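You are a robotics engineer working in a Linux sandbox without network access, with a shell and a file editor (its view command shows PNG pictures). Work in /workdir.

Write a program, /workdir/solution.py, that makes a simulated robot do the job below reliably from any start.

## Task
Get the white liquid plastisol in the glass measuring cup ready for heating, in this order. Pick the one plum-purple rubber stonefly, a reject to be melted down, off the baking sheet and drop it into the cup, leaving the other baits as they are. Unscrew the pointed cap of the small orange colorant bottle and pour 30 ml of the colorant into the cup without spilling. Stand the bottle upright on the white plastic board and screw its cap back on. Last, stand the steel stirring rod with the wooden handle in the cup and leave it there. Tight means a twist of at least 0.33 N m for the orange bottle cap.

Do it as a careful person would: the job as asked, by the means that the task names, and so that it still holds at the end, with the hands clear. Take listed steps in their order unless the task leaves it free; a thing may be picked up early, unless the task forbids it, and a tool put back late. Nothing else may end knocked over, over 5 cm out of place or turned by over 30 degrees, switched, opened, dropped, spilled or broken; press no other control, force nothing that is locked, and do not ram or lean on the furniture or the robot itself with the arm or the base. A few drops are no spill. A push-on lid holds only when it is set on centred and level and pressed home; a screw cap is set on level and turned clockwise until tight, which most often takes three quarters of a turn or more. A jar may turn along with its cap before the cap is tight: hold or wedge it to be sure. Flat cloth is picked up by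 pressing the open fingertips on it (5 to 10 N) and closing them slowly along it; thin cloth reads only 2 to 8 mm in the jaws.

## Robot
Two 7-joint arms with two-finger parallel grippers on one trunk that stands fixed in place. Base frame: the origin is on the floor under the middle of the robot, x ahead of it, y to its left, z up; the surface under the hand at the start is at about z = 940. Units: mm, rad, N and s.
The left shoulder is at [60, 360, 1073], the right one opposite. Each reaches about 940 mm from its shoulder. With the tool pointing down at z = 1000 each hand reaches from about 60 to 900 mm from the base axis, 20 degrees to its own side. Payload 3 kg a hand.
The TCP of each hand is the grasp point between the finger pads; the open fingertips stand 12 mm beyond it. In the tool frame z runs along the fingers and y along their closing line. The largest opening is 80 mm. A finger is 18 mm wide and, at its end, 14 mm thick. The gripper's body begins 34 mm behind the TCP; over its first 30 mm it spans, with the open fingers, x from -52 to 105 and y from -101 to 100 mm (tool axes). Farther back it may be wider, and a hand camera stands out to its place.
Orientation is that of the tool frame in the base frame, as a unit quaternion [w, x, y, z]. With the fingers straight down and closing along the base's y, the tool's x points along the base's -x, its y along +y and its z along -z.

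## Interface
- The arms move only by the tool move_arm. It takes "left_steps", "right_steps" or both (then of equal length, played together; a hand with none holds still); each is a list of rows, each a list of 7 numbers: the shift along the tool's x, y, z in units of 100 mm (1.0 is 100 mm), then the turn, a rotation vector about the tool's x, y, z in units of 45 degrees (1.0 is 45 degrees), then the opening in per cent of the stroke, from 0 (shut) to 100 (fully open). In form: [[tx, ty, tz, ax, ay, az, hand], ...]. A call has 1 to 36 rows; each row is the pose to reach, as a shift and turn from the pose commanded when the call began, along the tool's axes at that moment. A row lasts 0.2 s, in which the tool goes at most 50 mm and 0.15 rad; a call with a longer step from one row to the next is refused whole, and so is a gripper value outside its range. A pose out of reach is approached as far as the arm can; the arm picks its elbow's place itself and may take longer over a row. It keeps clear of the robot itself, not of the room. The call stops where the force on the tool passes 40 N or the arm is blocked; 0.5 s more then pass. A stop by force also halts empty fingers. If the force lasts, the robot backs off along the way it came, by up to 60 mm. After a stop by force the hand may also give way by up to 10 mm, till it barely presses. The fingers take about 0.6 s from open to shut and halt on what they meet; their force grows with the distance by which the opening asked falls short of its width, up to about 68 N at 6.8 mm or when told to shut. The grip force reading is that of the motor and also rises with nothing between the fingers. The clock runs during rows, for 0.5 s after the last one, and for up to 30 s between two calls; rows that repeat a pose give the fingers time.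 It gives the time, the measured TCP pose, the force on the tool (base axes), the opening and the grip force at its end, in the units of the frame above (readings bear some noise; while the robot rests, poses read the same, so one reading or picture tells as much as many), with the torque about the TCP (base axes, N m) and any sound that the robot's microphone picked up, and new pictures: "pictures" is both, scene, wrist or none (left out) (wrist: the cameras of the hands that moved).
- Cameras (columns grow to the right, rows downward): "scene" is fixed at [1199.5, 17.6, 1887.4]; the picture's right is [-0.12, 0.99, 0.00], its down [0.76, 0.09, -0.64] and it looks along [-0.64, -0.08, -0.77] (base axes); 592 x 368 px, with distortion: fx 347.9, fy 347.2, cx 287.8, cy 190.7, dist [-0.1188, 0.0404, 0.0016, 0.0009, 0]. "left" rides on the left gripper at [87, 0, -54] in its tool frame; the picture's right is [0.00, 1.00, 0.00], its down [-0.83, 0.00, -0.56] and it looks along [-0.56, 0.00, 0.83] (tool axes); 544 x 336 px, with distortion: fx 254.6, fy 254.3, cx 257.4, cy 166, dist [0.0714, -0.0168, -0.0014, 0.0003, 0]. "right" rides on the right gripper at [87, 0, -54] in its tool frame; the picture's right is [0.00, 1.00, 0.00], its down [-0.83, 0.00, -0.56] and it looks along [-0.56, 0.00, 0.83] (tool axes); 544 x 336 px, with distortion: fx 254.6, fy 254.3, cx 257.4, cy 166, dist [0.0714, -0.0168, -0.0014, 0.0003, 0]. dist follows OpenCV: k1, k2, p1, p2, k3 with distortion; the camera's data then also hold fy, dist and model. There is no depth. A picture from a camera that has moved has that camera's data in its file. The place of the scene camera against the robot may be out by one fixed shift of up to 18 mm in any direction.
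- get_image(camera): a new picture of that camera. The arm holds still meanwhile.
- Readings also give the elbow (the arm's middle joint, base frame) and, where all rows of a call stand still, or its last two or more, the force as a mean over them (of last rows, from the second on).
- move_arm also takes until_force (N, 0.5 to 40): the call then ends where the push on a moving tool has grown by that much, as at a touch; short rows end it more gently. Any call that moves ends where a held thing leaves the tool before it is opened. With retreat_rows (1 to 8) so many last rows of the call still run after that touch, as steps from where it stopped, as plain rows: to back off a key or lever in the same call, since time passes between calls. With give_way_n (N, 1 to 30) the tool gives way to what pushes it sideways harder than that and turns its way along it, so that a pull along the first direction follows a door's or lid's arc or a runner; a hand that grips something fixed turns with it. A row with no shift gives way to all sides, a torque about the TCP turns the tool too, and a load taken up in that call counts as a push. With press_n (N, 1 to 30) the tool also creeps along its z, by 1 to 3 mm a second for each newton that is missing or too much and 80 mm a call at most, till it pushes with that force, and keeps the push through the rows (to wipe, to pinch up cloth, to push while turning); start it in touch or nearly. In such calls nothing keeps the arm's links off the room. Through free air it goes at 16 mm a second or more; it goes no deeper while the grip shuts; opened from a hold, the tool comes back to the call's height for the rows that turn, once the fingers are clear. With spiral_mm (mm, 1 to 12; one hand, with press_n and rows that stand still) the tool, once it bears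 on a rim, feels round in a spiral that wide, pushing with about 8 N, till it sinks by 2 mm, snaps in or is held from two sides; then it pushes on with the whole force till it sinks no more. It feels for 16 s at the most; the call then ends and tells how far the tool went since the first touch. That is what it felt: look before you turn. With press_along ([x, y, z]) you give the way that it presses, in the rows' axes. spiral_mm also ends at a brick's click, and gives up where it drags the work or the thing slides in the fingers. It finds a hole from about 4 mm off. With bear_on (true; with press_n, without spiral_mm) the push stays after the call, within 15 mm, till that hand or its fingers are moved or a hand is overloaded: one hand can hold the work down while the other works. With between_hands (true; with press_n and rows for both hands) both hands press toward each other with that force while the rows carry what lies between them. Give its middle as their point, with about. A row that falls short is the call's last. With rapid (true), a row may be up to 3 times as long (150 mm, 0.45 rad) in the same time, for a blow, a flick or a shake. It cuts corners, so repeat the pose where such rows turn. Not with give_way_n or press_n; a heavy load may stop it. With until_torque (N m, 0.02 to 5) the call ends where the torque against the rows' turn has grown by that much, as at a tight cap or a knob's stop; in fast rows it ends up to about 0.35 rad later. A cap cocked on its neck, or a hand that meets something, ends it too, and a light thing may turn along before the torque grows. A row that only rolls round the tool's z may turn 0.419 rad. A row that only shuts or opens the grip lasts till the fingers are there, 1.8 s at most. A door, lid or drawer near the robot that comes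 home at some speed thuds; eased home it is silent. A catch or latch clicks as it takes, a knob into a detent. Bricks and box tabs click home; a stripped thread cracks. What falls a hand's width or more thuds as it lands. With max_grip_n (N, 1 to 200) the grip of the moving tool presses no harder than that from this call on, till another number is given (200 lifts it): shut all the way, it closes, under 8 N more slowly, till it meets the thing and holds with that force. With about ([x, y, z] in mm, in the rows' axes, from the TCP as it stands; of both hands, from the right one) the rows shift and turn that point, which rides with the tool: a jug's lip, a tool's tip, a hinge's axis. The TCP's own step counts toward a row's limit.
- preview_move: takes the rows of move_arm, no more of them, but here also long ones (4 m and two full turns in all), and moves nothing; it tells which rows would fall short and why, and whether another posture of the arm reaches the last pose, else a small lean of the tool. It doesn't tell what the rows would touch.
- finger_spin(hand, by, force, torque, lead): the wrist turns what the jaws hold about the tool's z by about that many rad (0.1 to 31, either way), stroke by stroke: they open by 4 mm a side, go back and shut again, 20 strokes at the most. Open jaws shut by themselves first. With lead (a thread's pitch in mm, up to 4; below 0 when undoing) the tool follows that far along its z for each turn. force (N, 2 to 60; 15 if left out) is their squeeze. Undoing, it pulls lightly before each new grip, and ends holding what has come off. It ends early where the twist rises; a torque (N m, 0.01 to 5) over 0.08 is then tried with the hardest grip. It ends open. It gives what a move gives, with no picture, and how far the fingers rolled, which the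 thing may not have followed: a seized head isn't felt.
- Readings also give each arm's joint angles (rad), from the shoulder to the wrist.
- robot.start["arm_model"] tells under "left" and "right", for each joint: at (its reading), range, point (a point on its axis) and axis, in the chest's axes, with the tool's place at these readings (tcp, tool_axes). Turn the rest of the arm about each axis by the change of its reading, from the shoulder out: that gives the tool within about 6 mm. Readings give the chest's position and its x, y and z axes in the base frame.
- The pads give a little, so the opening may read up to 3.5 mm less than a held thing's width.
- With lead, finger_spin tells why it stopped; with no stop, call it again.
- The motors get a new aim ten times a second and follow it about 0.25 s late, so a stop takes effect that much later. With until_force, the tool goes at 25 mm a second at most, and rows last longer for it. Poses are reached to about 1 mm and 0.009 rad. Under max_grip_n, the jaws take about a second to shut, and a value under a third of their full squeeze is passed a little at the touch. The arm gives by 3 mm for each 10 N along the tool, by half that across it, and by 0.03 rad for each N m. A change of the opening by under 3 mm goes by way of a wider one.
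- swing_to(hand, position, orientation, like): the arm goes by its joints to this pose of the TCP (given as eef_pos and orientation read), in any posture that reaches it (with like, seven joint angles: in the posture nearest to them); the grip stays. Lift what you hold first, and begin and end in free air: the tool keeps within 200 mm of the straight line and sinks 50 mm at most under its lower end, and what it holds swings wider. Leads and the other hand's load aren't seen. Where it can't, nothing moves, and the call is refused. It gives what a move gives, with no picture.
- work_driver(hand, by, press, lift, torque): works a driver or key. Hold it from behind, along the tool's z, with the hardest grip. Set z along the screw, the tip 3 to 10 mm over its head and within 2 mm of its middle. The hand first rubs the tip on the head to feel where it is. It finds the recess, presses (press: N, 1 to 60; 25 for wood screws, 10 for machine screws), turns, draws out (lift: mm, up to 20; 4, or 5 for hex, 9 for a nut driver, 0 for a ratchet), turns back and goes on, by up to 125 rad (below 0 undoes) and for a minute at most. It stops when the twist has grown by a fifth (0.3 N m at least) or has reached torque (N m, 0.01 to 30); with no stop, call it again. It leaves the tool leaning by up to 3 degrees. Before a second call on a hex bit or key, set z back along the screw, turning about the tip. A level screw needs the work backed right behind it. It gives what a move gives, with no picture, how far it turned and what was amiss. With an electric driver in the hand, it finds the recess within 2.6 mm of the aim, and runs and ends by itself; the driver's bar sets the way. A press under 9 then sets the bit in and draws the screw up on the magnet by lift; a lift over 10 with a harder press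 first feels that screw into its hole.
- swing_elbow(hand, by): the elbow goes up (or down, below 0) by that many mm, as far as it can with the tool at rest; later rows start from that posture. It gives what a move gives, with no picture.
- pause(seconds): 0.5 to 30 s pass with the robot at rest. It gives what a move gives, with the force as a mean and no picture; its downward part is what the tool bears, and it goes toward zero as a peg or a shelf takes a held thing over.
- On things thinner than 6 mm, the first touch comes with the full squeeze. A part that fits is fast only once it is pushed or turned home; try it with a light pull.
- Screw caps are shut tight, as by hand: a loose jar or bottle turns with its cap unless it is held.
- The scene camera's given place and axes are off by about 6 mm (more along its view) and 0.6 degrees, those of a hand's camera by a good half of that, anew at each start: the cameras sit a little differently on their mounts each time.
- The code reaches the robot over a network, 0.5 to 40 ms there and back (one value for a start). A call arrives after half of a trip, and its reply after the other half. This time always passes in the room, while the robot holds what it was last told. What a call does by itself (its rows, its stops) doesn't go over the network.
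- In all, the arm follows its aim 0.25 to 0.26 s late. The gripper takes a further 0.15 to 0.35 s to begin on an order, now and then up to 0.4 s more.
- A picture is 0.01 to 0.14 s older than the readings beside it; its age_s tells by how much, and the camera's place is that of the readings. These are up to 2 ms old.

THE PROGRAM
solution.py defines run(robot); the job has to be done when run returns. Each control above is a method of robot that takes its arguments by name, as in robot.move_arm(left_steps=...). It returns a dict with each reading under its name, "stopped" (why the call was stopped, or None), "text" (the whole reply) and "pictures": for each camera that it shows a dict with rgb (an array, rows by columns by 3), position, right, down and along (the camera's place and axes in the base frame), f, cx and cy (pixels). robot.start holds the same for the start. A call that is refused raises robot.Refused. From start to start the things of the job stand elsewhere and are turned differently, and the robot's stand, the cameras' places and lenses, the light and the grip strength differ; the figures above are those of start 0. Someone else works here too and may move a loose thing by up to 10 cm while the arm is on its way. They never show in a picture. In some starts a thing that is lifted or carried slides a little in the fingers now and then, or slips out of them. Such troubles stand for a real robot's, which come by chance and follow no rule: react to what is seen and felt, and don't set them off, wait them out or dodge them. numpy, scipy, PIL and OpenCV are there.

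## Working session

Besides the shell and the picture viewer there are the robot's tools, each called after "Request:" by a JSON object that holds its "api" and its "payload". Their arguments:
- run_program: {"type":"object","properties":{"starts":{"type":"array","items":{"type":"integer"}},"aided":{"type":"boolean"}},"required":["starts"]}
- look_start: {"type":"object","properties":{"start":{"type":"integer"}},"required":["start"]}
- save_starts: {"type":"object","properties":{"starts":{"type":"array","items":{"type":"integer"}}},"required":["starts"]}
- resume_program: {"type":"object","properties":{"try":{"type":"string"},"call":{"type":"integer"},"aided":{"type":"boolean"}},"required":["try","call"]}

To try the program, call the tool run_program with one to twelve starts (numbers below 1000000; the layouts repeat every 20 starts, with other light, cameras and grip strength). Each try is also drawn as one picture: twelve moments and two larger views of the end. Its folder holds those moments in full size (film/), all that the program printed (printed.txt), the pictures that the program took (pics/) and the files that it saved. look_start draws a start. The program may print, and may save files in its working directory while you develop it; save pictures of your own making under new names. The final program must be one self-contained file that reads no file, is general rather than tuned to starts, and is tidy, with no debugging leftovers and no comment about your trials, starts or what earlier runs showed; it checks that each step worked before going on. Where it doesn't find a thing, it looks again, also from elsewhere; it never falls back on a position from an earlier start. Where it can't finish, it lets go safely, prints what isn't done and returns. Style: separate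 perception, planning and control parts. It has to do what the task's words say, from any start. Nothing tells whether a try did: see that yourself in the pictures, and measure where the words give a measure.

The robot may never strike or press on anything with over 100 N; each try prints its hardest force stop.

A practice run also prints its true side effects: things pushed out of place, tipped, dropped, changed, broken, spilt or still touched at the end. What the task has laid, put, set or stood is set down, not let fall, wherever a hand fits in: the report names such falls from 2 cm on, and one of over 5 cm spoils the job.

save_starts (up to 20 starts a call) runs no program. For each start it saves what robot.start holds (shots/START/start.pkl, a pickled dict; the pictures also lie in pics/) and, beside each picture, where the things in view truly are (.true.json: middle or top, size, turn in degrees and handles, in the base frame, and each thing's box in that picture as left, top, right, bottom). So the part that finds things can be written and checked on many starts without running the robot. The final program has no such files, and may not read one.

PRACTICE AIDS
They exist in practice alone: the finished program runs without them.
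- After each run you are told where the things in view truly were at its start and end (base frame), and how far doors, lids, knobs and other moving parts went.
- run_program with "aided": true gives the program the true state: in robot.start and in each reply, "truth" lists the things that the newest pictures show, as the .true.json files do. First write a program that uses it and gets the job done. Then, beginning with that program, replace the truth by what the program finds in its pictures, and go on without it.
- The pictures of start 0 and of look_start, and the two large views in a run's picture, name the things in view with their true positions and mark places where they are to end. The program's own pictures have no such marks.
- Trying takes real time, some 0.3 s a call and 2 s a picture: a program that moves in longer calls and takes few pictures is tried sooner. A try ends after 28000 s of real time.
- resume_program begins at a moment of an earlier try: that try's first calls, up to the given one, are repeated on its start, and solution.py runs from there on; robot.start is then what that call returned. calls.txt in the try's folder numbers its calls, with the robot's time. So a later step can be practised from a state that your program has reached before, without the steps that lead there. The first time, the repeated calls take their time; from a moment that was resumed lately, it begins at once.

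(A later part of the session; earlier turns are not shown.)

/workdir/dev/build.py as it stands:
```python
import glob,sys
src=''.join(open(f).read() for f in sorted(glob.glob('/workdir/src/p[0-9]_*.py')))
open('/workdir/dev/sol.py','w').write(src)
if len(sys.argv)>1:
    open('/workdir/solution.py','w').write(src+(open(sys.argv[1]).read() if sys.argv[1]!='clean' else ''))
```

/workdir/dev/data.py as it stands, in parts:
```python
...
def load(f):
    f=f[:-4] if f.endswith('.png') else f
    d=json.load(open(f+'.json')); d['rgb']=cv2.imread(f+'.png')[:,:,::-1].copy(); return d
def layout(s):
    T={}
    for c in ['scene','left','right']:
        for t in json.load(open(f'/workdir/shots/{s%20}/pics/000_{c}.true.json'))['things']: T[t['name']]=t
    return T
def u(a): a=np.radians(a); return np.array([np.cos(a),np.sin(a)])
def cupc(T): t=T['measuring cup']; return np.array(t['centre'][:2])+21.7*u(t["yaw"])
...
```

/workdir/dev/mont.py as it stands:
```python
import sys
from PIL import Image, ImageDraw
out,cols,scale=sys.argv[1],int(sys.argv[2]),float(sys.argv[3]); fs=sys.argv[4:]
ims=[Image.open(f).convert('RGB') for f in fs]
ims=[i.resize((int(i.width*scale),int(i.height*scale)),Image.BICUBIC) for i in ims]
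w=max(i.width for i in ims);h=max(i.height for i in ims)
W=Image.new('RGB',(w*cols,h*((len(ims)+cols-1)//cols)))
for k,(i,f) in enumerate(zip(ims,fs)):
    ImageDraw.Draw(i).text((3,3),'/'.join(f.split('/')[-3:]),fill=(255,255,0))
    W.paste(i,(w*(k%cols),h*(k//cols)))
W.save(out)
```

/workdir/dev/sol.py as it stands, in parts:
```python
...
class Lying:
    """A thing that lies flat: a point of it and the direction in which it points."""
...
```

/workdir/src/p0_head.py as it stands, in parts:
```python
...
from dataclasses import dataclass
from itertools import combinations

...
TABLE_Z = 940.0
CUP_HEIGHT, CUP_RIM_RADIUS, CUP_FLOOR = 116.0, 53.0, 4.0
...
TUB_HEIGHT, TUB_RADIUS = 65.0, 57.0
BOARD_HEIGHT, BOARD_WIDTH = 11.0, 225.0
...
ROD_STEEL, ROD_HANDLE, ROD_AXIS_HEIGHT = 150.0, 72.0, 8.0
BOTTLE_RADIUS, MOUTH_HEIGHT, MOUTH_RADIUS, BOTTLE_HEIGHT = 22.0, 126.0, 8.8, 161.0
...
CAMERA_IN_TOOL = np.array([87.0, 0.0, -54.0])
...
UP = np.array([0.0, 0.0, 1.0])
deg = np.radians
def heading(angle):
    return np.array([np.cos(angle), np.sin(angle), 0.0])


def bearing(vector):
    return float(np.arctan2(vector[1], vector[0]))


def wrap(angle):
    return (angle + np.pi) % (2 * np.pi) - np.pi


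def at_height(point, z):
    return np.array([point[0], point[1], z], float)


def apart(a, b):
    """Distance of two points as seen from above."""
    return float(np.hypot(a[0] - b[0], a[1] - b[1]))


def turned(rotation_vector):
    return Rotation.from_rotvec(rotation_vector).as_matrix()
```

View /tmp/m1.png

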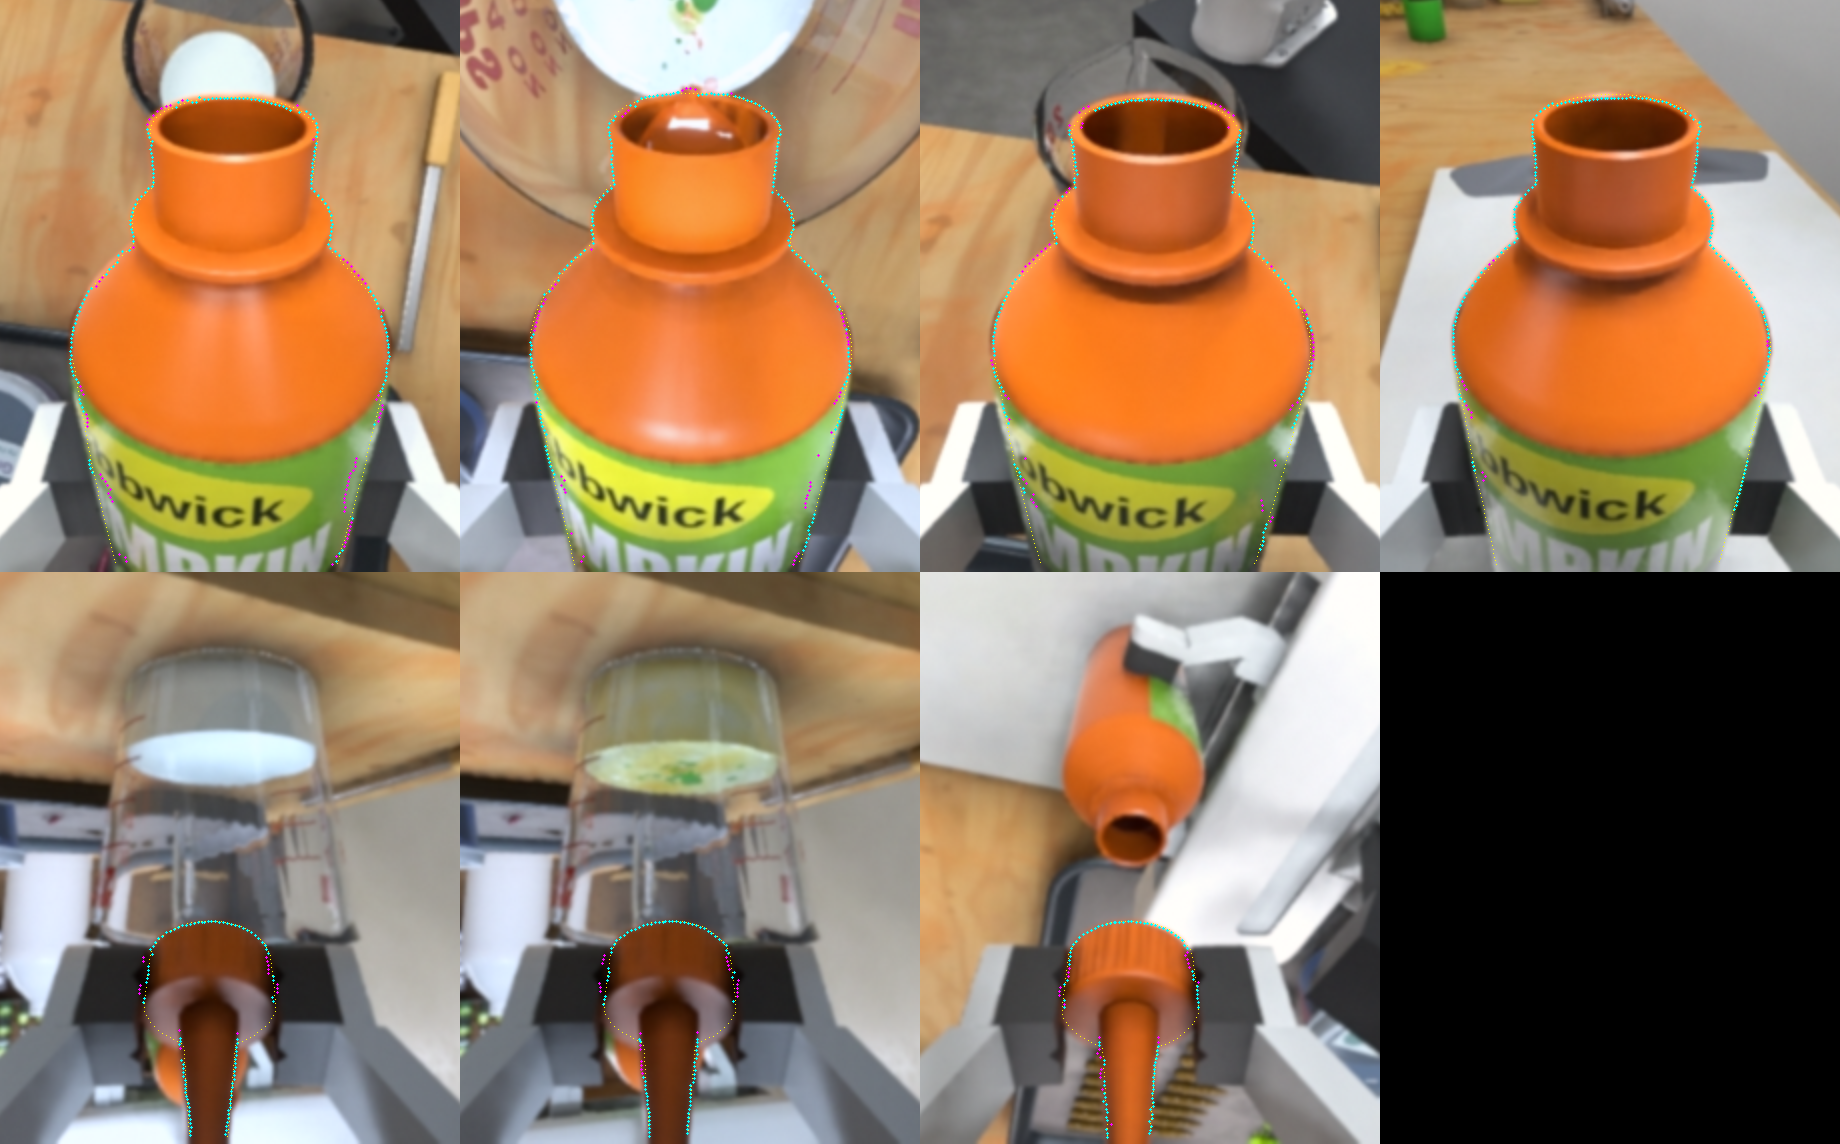

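```bash
cd /workdir; python3 - <<'E'
import pickle,numpy as np
st=pickle.load(open('shots/0/start.pkl','rb'))
for h in ('left','right'):
    m=st['arm_model'][h]; print(h,{k:np.round(v,3).tolist() for k,v in m.items() if k in('range','axis','at')})
E
cat > src/p2_plan.py <<'E'
# ========================================= Planning =========================================

TRAVEL_Z = TABLE_Z + 195.0      # a hand that points down clears all things from this height on
BODY_GRIP, CAP_GRIP = 57.0, 131.0       # where the bottle is held, above its base


@dataclass
class Pose:
    """A pose of the TCP. At yaw 0 and tilt 0 the fingers point down and close along y; tilt raises the camera."""
    position: np.ndarray
    yaw: float
    tilt: float = 0.0

    @property
    def axes(self):
        return turned([0, 0, self.yaw]) @ np.diag([-1.0, 1.0, -1.0]) @ turned([0, self.tilt, 0])

    @classmethod
    def placing(cls, in_tool, point, yaw, tilt):
        """The pose that brings a point which rides with the tool to the given point."""
        return cls(point - cls(point, yaw, tilt).axes @ in_tool, yaw, tilt)

    def point(self, in_tool):
        return self.position + np.asarray(in_tool, float) @ self.axes.T

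    def moved(self, shift):
        return Pose(self.position + shift, self.yaw, self.tilt)

    def at(self, z):
        return Pose(at_height(self.position, z), self.yaw, self.tilt)

    def towards(self, other, share):
        return Pose(self.position + share * (other.position - self.position),
                    self.yaw + share * (other.yaw - self.yaw), self.tilt + share * (other.tilt - self.tilt))


def camera_pose(place, yaw, tilt):
    return Pose.placing(CAMERA_IN_TOOL, np.asarray(place, float), yaw, tilt)


class ArmModel:
    """Kinematics and rough shape of one arm."""

    def __init__(self, start, side):
        model, chest = start["arm_model"][side], np.array(start["chest position"], float)
        self.side, self.mirror = side, 1 if side == "left" else -1
        self.zero = np.array(model["at"], float)
        self.low, self.high = np.array(model["range"], float).T
        self.points, self.tcp = np.array(model["point"]) + chest, np.array(model["tcp"]) + chest
        self.directions = np.array(model["axis"]) / np.linalg.norm(model["axis"], axis=1, keepdims=True)
        self.tool_axes = np.array(model["tool_axes"], float).T

    def outward(self, point):
        """The bearing of a point from the shoulder."""
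        return bearing(point - self.points[0])

    def unwound(self, yaw, point):
        """The same yaw, by whole turns nearest to the middle of the wrist's range."""
        middle = self.outward(point) + self.mirror * (self.low[6] + self.high[6]) / 2
        return middle + wrap(yaw - middle)

    def chain(self, joints):
        """TCP, tool axes, and a point and the direction of each joint's axis."""
        turn, shift, points, directions = np.eye(3), np.zeros(3), [], []
        for point, direction, angle in zip(self.points, self.directions, joints - self.zero):
            points.append(turn @ point + shift)
            directions.append(turn @ direction)
            step = cv2.Rodrigues(directions[-1] * angle)[0]
            turn, shift = step @ turn, step @ (shift - points[-1]) + points[-1]
        return turn @ self.tcp + shift, turn @ self.tool_axes, np.array(points), np.array(directions)

    def solve(self, pose, joints=None, margin=0.08):
        """Joint angles for the pose, near the given ones or else with the elbow up; None if out of reach."""
        if joints is None:
            outward = self.outward(pose.position)
            joints = [-self.mirror * outward, 0.3, 0.0, 1.6, 0.0, 1.4, self.mirror * (pose.yaw - outward)]
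        joints, axes = np.clip(joints, self.low + margin, self.high - margin), pose.axes
        for _ in range(40):
            tcp, tool_axes, points, directions = self.chain(joints)
            error = np.r_[(pose.position - tcp) / 300, cv2.Rodrigues(axes @ tool_axes.T)[0].ravel()]
            if np.abs(error).max() < 1e-3:
                return joints
            jacobian = np.vstack([np.cross(directions, tcp - points).T / 300, directions.T])
            step = jacobian.T @ np.linalg.solve(jacobian @ jacobian.T + 1e-3 * np.eye(6), error)
            joints = np.clip(joints + step * min(1.0, 0.4 / np.abs(step).max()), self.low + margin, self.high - margin)
        return None

    def reaches(self, poses, joints=None):
        """Whether the arm can pass through the poses one after the other."""
        for pose in poses:
            joints = self.solve(pose, joints)
            if joints is None:
                return False
        return True

    def link_balls(self, joints):
        """Balls (x, y, z, radius) that cover wrist and forearm."""
        _, _, points, directions = self.chain(joints)
        wrist, side, back = points[4], -self.mirror * directions[5], self.mirror * directions[4]
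        balls = [((wrist + points[6]) / 2, 50), (points[3], 75)]
        balls += [(wrist + out * side + length * back, radius) for out, length, radius in (
            (0, 0, 56), (80, 0, 56), (88, 55, 40), (80, 110, 36), (45, 165, 48), (0, 215, 58), (0, 270, 58), (0, 330, 60))]
        return np.array([[*centre, radius] for centre, radius in balls])


def hand_balls(pose, gap):
    """Balls (x, y, z, radius) that cover fingers, gripper body, camera and last link."""
    balls = [(0, side * (gap / 2 + y), z, radius) for side in (-1, 1) for y, z, radius in ((7, 4, 9), (9, -8, 11), (14, -22, 13))]
    balls += [(x, y, z, 16) for x in (-13, 13) for y in np.linspace(-86, 86, 11) for z in (-50, -68, -86)]
    balls += [(-33, 0, -54, 22), (87, 0, -58, 24), (55, 0, -75, 14), (0, -62, -122, 28), (0, 70, -112, 24)]
    balls += [(0, 0, z, 44) for z in (-135, -170, -205, -245)]
    balls = np.array(balls, float)
    return np.c_[pose.point(balls[:, :3]), balls[:, 3]]


def post(point, radius, height):
    """An obstacle: an upright cylinder on the table."""
    return [point[0], point[1], radius, TABLE_Z + height]


def cup_posts(axis, handle):
    return [post(axis + distance * heading(handle), radius, CUP_HEIGHT)
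            for distance, radius in ((0, 56), (-42, 24), (62, 10), (75, 10), (88, 10))]


def clearance(balls, posts):
    posts = np.array(posts, float).reshape(-1, 1, 4)
    beside = np.linalg.norm(balls[:, :2] - posts[..., :2], axis=2) - posts[..., 2]
    above = balls[:, 2] - posts[..., 3]
    gaps = np.hypot(np.maximum(beside, 0), np.maximum(above, 0)) + np.minimum(np.maximum(beside, above), 0)
    return float(np.min(gaps - balls[:, 3], initial=np.inf))


def plan_fly_grip(model, fly, gap, posts):
    """The pose for gripping the fly across its body that stays clearest of the obstacles, or None."""
    options = []
    for flip, skew, tilt in product((0, np.pi), deg([0, -10, 10, -20, 20, -32, 32]), deg([0, 15, -15])):
        pose = Pose(at_height(fly.point, TABLE_Z + 17), model.unwound(fly.yaw + flip + skew, fly.point), tilt)
        room = clearance(hand_balls(pose, gap), posts)
        twist = abs(pose.yaw - model.outward(fly.point))
        options.append((min(room, 10) - 14 * abs(skew) - 20 * abs(tilt) - 0.5 * twist, room, pose))
    for _, room, pose in sorted(options, key=lambda option: -option[0]):
        if room > 0 and model.reaches([pose.at(TRAVEL_Z), pose]):
            return pose
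    return None


@dataclass
class Stand:
    """Where on the board the bottle is stood: the left hand's level pose and its joint angles."""
    pose: Pose
    joints: np.ndarray

    @property
    def hand_side(self):
        """+1 or -1: the side to which the wrist is flipped, which it keeps while it holds the bottle."""
        return np.sign(self.joints[4])


def plan_stand(left, right, board, posts, hand_sides=(1, -1)):
    """A place on the board and a posture in which the left hand holds the bottle there, clear of the cup."""
    toward = heading(board.yaw) * np.sign(heading(board.yaw) @ (left.points[0] - board.point))
    inward = np.cross(toward, UP) * np.sign(np.cross(toward, UP) @ (board.point - right.points[0]))
    best, most = None, -np.inf
    for hand_side, along, across, swing in product(hand_sides, (90, 60), (-50, -25, 0, 25, 50), deg([10, 20, 30, 40, 50, 60])):
        spot = board.point + along * toward + across * inward
        outward = left.outward(spot)
        pose = Pose(spot + BODY_GRIP * UP, outward + hand_side * (np.pi - swing), np.pi / 2)
        joints = left.solve(pose, [-outward, 0.9, 0.0, 1.1, 2.4 * hand_side, 0.6, 0.5 * hand_side], 0.15)
        if joints is None or joints[3] < 0.7:
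            continue
        balls = np.vstack([hand_balls(pose, 80), left.link_balls(joints)])
        over_sheet = (balls[:, :3] - board.point) @ inward > BOARD_WIDTH / 2
        headroom = np.min(balls[:, 2] - balls[:, 3] - TABLE_Z - np.where(over_sheet, 28, 16))
        room = clearance(balls, posts)
        worth = min(room, 40) + 25 * min(joints[3], 1.1) + 6 * hand_side - 0.05 * abs(across)
        if room > 5 and headroom > 0 and worth > most:
            best, most = Stand(pose, joints), worth
    return best


def pour_pose(cup, yaw, pitch, base, axis):
    """The pose that has the held bottle (base, axis in tool axes) tipped by pitch, its lip over the cup's middle."""
    tilt = np.pi / 2 - pitch + np.arctan2(-axis[2], axis[0])
    lip = base + MOUTH_HEIGHT * axis + MOUTH_RADIUS * np.cross(axis, [0, 1, 0])
    pose = Pose.placing(lip, cup, yaw, tilt)
    lowest = min(pose.point(base + height * axis)[2] for height in (0, 100)) - BOTTLE_RADIUS * np.sin(pitch)
    return pose.moved((TABLE_Z + CUP_HEIGHT + 20 - lowest) * UP)


@dataclass
class RodPlan:
    """Which hand takes the rod, how it grips it, and its yaw over the cup."""
    side: str
    grip: Pose
    yaw: float


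def rod_pose(tip_in_tool, rod_in_tool, tip, yaw, lean):
    """The pose that has the held rod's tip at the given point, leaning away from the hand."""
    return Pose.placing(tip_in_tool, tip, yaw, np.pi / 2 - lean + np.arctan2(-rod_in_tool[2], rod_in_tool[0]))


def rod_path(cup, yaw, tip_in_tool, rod_in_tool):
    """Poses of the held rod: high over the cup, just over it, deep in it, and leaning near the rim."""
    near = heading(yaw)
    return [rod_pose(tip_in_tool, rod_in_tool, cup + offset * near + height * UP, yaw, deg(lean)) for offset, height, lean in (
        (0, CUP_HEIGHT + 45, 25), (0, CUP_HEIGHT + 10, 15), (14, CUP_FLOOR + 30, 18), (24, CUP_FLOOR + 12, 31))]


def plan_rod(models, rod, gap, cup, handle, posts):
    """The clearest way to take the rod by its handle and bring it into the cup, or None."""
    options = []
    for model, back, tilt in product(models, (42, 32, 52, 60, 22), deg([8, 0, 15, 22])):
        point = at_height(rod.point - back * heading(rod.yaw), TABLE_Z + 15)
        grip = Pose(point, model.unwound(rod.yaw, point), -tilt)
        room = min(clearance(hand_balls(grip.moved(lift * UP), gap), posts) for lift in (0, 25, 50, 75))
        worth = min(room, 15) - 0.15 * abs(back - 42) - 10 * abs(tilt - deg(8)) + 3 * model.mirror
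        options.append((worth, room, model, grip))
    for _, room, model, grip in sorted(options, key=lambda option: -option[0]):
        if room < 0 or not model.reaches([grip.at(TRAVEL_Z), grip]):
            continue
        tip = (rod.point + ROD_STEEL * heading(rod.yaw) - grip.position) @ grip.axes
        for swing in deg([95, 80, 110, 60, 45]):
            yaw = model.outward(cup) + model.mirror * swing
            path = rod_path(cup, yaw, tip, -heading(rod.yaw) @ grip.axes)
            if abs(wrap(yaw - handle)) > deg(24) and model.reaches([Pose(path[0].position, yaw)] + path):
                return RodPlan(model.side, grip, yaw)
    return None


E
sed -i 's/from itertools import combinations/from itertools import combinations, product/' src/p0_head.py; python3 dev/build.py; cat > /tmp/a.py <<'E'
import sys,time,pickle; sys.path.insert(0,'/workdir/dev')
from data import *; from sol import *; import sol
np.set_printoptions(precision=2,suppress=True)
for s in range(20):
    st=pickle.load(open(f'shots/{s}/start.pkl','rb')); L,R=ArmModel(st,'left'),ArmModel(st,'right'); T=layout(s)
    cup=np.r_[cupc(T),940]; h=np.radians(T['measuring cup']['yaw']+180); f=np.array(T['plum stonefly']['centre']); tub=f+[-1,-128,0]
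    posts=cup_posts(cup,h)+[post(tub,TUB_RADIUS,TUB_HEIGHT)]; t=time.time()
    g=plan_fly_grip(L,Lying(f,deg(37)),26,posts); board=Lying(np.array(T['white board']['top'])+[0,0,1],deg(-45))
    sd=plan_stand(L,R,board,posts)
    r=T['stirring rod']; rod=Lying(np.r_[np.array(r['centre'][:2])-39*u(r['yaw']),951],deg(r['yaw']))
    rp=plan_rod([L,R],rod,36,cup,h,posts)
    print(s,'fly %.0f %.0f %.0f'%(np.degrees(g.yaw),np.degrees(g.tilt),clearance(hand_balls(g,26),posts)),end=' | ')
    if sd: print('stand',(sd.pose.position-board.point)[:2].round(),'yaw %.0f room %.0f'%(np.degrees(sd.pose.yaw),clearance(np.vstack([hand_balls(sd.pose,80),L.link_balls(sd.joints)]),posts)),sd.joints,end=' | ')
    if rp: print(rp.side,'yaw %.0f tilt %.0f back %.0f room %.0f cupyaw %.0f'%(np.degrees(rp.grip.yaw),np.degrees(rp.grip.tilt),apart(rp.grip.position,rod.point),clearance(hand_balls(rp.grip,36),posts),np.degrees(rp.yaw)),end='')
    print(' t %.1f'%(time.time()-t))
E
python3 /tmp/a.py
```

```text
left {'at': [0.126, -0.327, 0.135, 1.837, 0.043, 1.629, 0.256], 'range': [[-2.862, 2.862], [-1.728, 1.728], [-2.862, 2.862], [0.105, 3.037], [-2.862, 2.862], [-0.576, 3.124], [-3.648, 2.077]], 'axis': [[0.0, 0.0, -1.0], [0.126, 0.992, 0.0], [0.319, -0.04, -0.947], [0.25, 0.967, 0.043], [-0.966, 0.253, -0.059], [0.253, 0.967, 0.0], [-0.0, 0.0, 1.0]]}
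right {'at': [0.21, -0.244, 0.179, 1.497, 0.045, 1.885, 0.397], 'range': [[-2.862, 2.862], [-1.728, 1.728], [-2.862, 2.862], [0.105, 3.037], [-2.862, 2.862], [-0.576, 3.124], [-3.648, 2.077]], 'axis': [[0.0, 0.0, 1.0], [-0.208, 0.978, 0.0], [-0.237, -0.05, 0.97], [-0.374, 0.926, -0.043], [0.877, 0.368, 0.309], [-0.387, 0.922, 0.0], [-0.0, 0.0, -1.0]]}
0 fly -133 0 8 | left yaw 45 tilt -8 back 42 room 21 cupyaw 13 t 1.6
1 fly -133 0 8 | left yaw -146 tilt -8 back 42 room 17 cupyaw 50 t 1.0
2 fly -133 0 8 | left yaw -115 tilt -8 back 42 room 109 cupyaw 45 t 1.0
3 fly -133 0 8 | left yaw -88 tilt -8 back 42 room 108 cupyaw 59 t 1.3
4 fly -133 0 8 |  t 1.4
5 fly -133 0 8 | left yaw 45 tilt -8 back 42 room 16 cupyaw 59 t 1.0
6 fly -133 0 8 | right yaw 48 tilt -22 back 60 room 2 cupyaw -45 t 1.0
7 fly -133 0 8 | left yaw 45 tilt -8 back 42 room 36 cupyaw 65 t 1.1
8 fly -133 0 8 | left yaw -109 tilt -8 back 42 room 97 cupyaw 46 t 1.0
9 fly -133 0 8 | left yaw 45 tilt -22 back 42 room 21 cupyaw 58 t 1.1
10 fly -133 0 8 |  t 1.4
11 fly -133 0 8 |  t 1.0
12 fly -133 0 8 | left yaw 63 tilt -0 back 42 room 88 cupyaw 65 t 1.2
13 fly -133 0 8 | left yaw -228 tilt -8 back 42 room 27 cupyaw 15 t 1.0
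14 fly -133 0 8 | left yaw 45 tilt -22 back 42 room 40 cupyaw 66 t 1.1
15 fly -133 0 8 | left yaw -123 tilt -8 back 42 room 22 cupyaw 25 t 1.0
16 fly -133 0 8 | left yaw 45 tilt -8 back 60 room 15 cupyaw 17 t 1.2
17 fly -133 0 8 | left yaw 45 tilt -8 back 42 room 24 cupyaw 47 t 1.3
18 fly -133 0 8 | left yaw 45 tilt -8 back 42 room 46 cupyaw 55 t 1.5
19 fly -133 0 8 |  t 0.9
```

```bash
cd /workdir; cat > /tmp/a.py <<'E'
import sys,time,pickle; sys.path.insert(0,'/workdir/dev')
from data import *; from sol import *; import sol
np.set_printoptions(precision=2,suppress=True)
ims=[]
for s in (4,6,10,11,19,16):
    T=layout(s)
    cup=np.r_[cupc(T),940]; h=np.radians(T['measuring cup']['yaw']+180); posts=cup_posts(cup,h)
    r=T['stirring rod']; rod=Lying(np.r_[np.array(r['centre'][:2])-39*u(r['yaw']),951],deg(r['yaw']))
    print(s,'cup along/lat',((cup-rod.point)@heading(rod.yaw)).round(),((cup-rod.point)@heading(rod.yaw+np.pi/2)).round())
    for tilt in (0,22):
        print('  tilt',tilt,[(back,round(clearance(hand_balls(Pose(at_height(rod.point-back*heading(rod.yaw),955),rod.yaw,-deg(tilt)),36),posts))) for back in (110,90,75,60,42,22)])
    for fl in (0,1): print('  steel',fl,[(back,round(clearance(hand_balls(Pose(at_height(rod.point-back*heading(rod.yaw),955),rod.yaw+fl*np.pi,0),30),posts))) for back in (-20,-40,-60,-80,-100,-120,-140)])
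E
python3 /tmp/a.py; python3 dev/mont.py /tmp/m1.png 3 1.1 runs/011_start24/pics/001_left.png runs/011_start26/pics/001_left.png runs/008_start31/pics/001_left.png
```

```text
4 cup along/lat -7.0 -113.0
  tilt 0 [(110, -5), (90, -4), (75, -11), (60, -24), (42, -38), (22, -45)]
  tilt 22 [(110, 4), (90, -5), (75, -5), (60, -7), (42, -23), (22, -38)]
  steel 0 [(-20, -42), (-40, -28), (-60, -11), (-80, 4), (-100, 20), (-120, 38), (-140, 48)]
  steel 1 [(-20, -42), (-40, -28), (-60, -11), (-80, 4), (-100, 20), (-120, 38), (-140, 57)]
6 cup along/lat 2.0 -131.0
  tilt 0 [(110, 27), (90, 9), (75, -2), (60, -9), (42, -17), (22, -26)]
  tilt 22 [(110, 45), (90, 26), (75, 13), (60, 2), (42, -8), (22, -18)]
  steel 0 [(-20, -27), (-40, -20), (-60, -8), (-80, 7), (-100, 25), (-120, 43), (-140, 61)]
  steel 1 [(-20, -27), (-40, -20), (-60, -8), (-80, 7), (-100, 25), (-120, 43), (-140, 61)]
10 cup along/lat 15.0 -97.0
  tilt 0 [(110, 0), (90, -18), (75, -22), (60, -25), (42, -26), (22, -45)]
  tilt 22 [(110, 20), (90, 0), (75, -14), (60, -20), (42, -23), (22, -27)]
  steel 0 [(-20, -58), (-40, -55), (-60, -38), (-80, -19), (-100, -4), (-120, 14), (-140, 25)]
  steel 1 [(-20, -58), (-40, -55), (-60, -38), (-80, -19), (-100, -4), (-120, 14), (-140, 33)]
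11 cup along/lat -50.0 -127.0
  tilt 0 [(110, -9), (90, -23), (75, -29), (60, -31), (42, -31), (22, -29)]
  tilt 22 [(110, 6), (90, -10), (75, -20), (60, -28), (42, -31), (22, -31)]
  steel 0 [(-20, -2), (-40, 15), (-60, 17), (-80, 25), (-100, 39), (-120, 55), (-140, 72)]
  steel 1 [(-20, -2), (-40, 15), (-60, 17), (-80, 25), (-100, 39), (-120, 55), (-140, 72)]
19 cup along/lat -62.0 103.0
  tilt 0 [(110, -33), (90, -49), (75, -55), (60, -52), (42, -53), (22, -40)]
  tilt 22 [(110, -15), (90, -34), (75, -46), (60, -54), (42, -52), (22, -54)]
  steel 0 [(-20, 0), (-40, 19), (-60, 25), (-80, 30), (-100, 38), (-120, 51), (-140, 65)]
  steel 1 [(-20, 0), (-40, 19), (-60, 39), (-80, 59), (-100, 78), (-120, 95), (-140, 112)]
16 cup along/lat 13.0 -142.0
  tilt 0 [(110, 51), (90, 34), (75, 21), (60, 10), (42, -2), (22, -12)]
  tilt 22 [(110, 69), (90, 51), (75, 38), (60, 25), (42, 11), (22, -2)]
  steel 0 [(-20, -16), (-40, -15), (-60, -7), (-80, 6), (-100, 10), (-120, 9), (-140, 19)]
  steel 1 [(-20, -16), (-40, -15), (-60, -7), (-80, 6), (-100, 10), (-120, 9), (-140, 19)]
```

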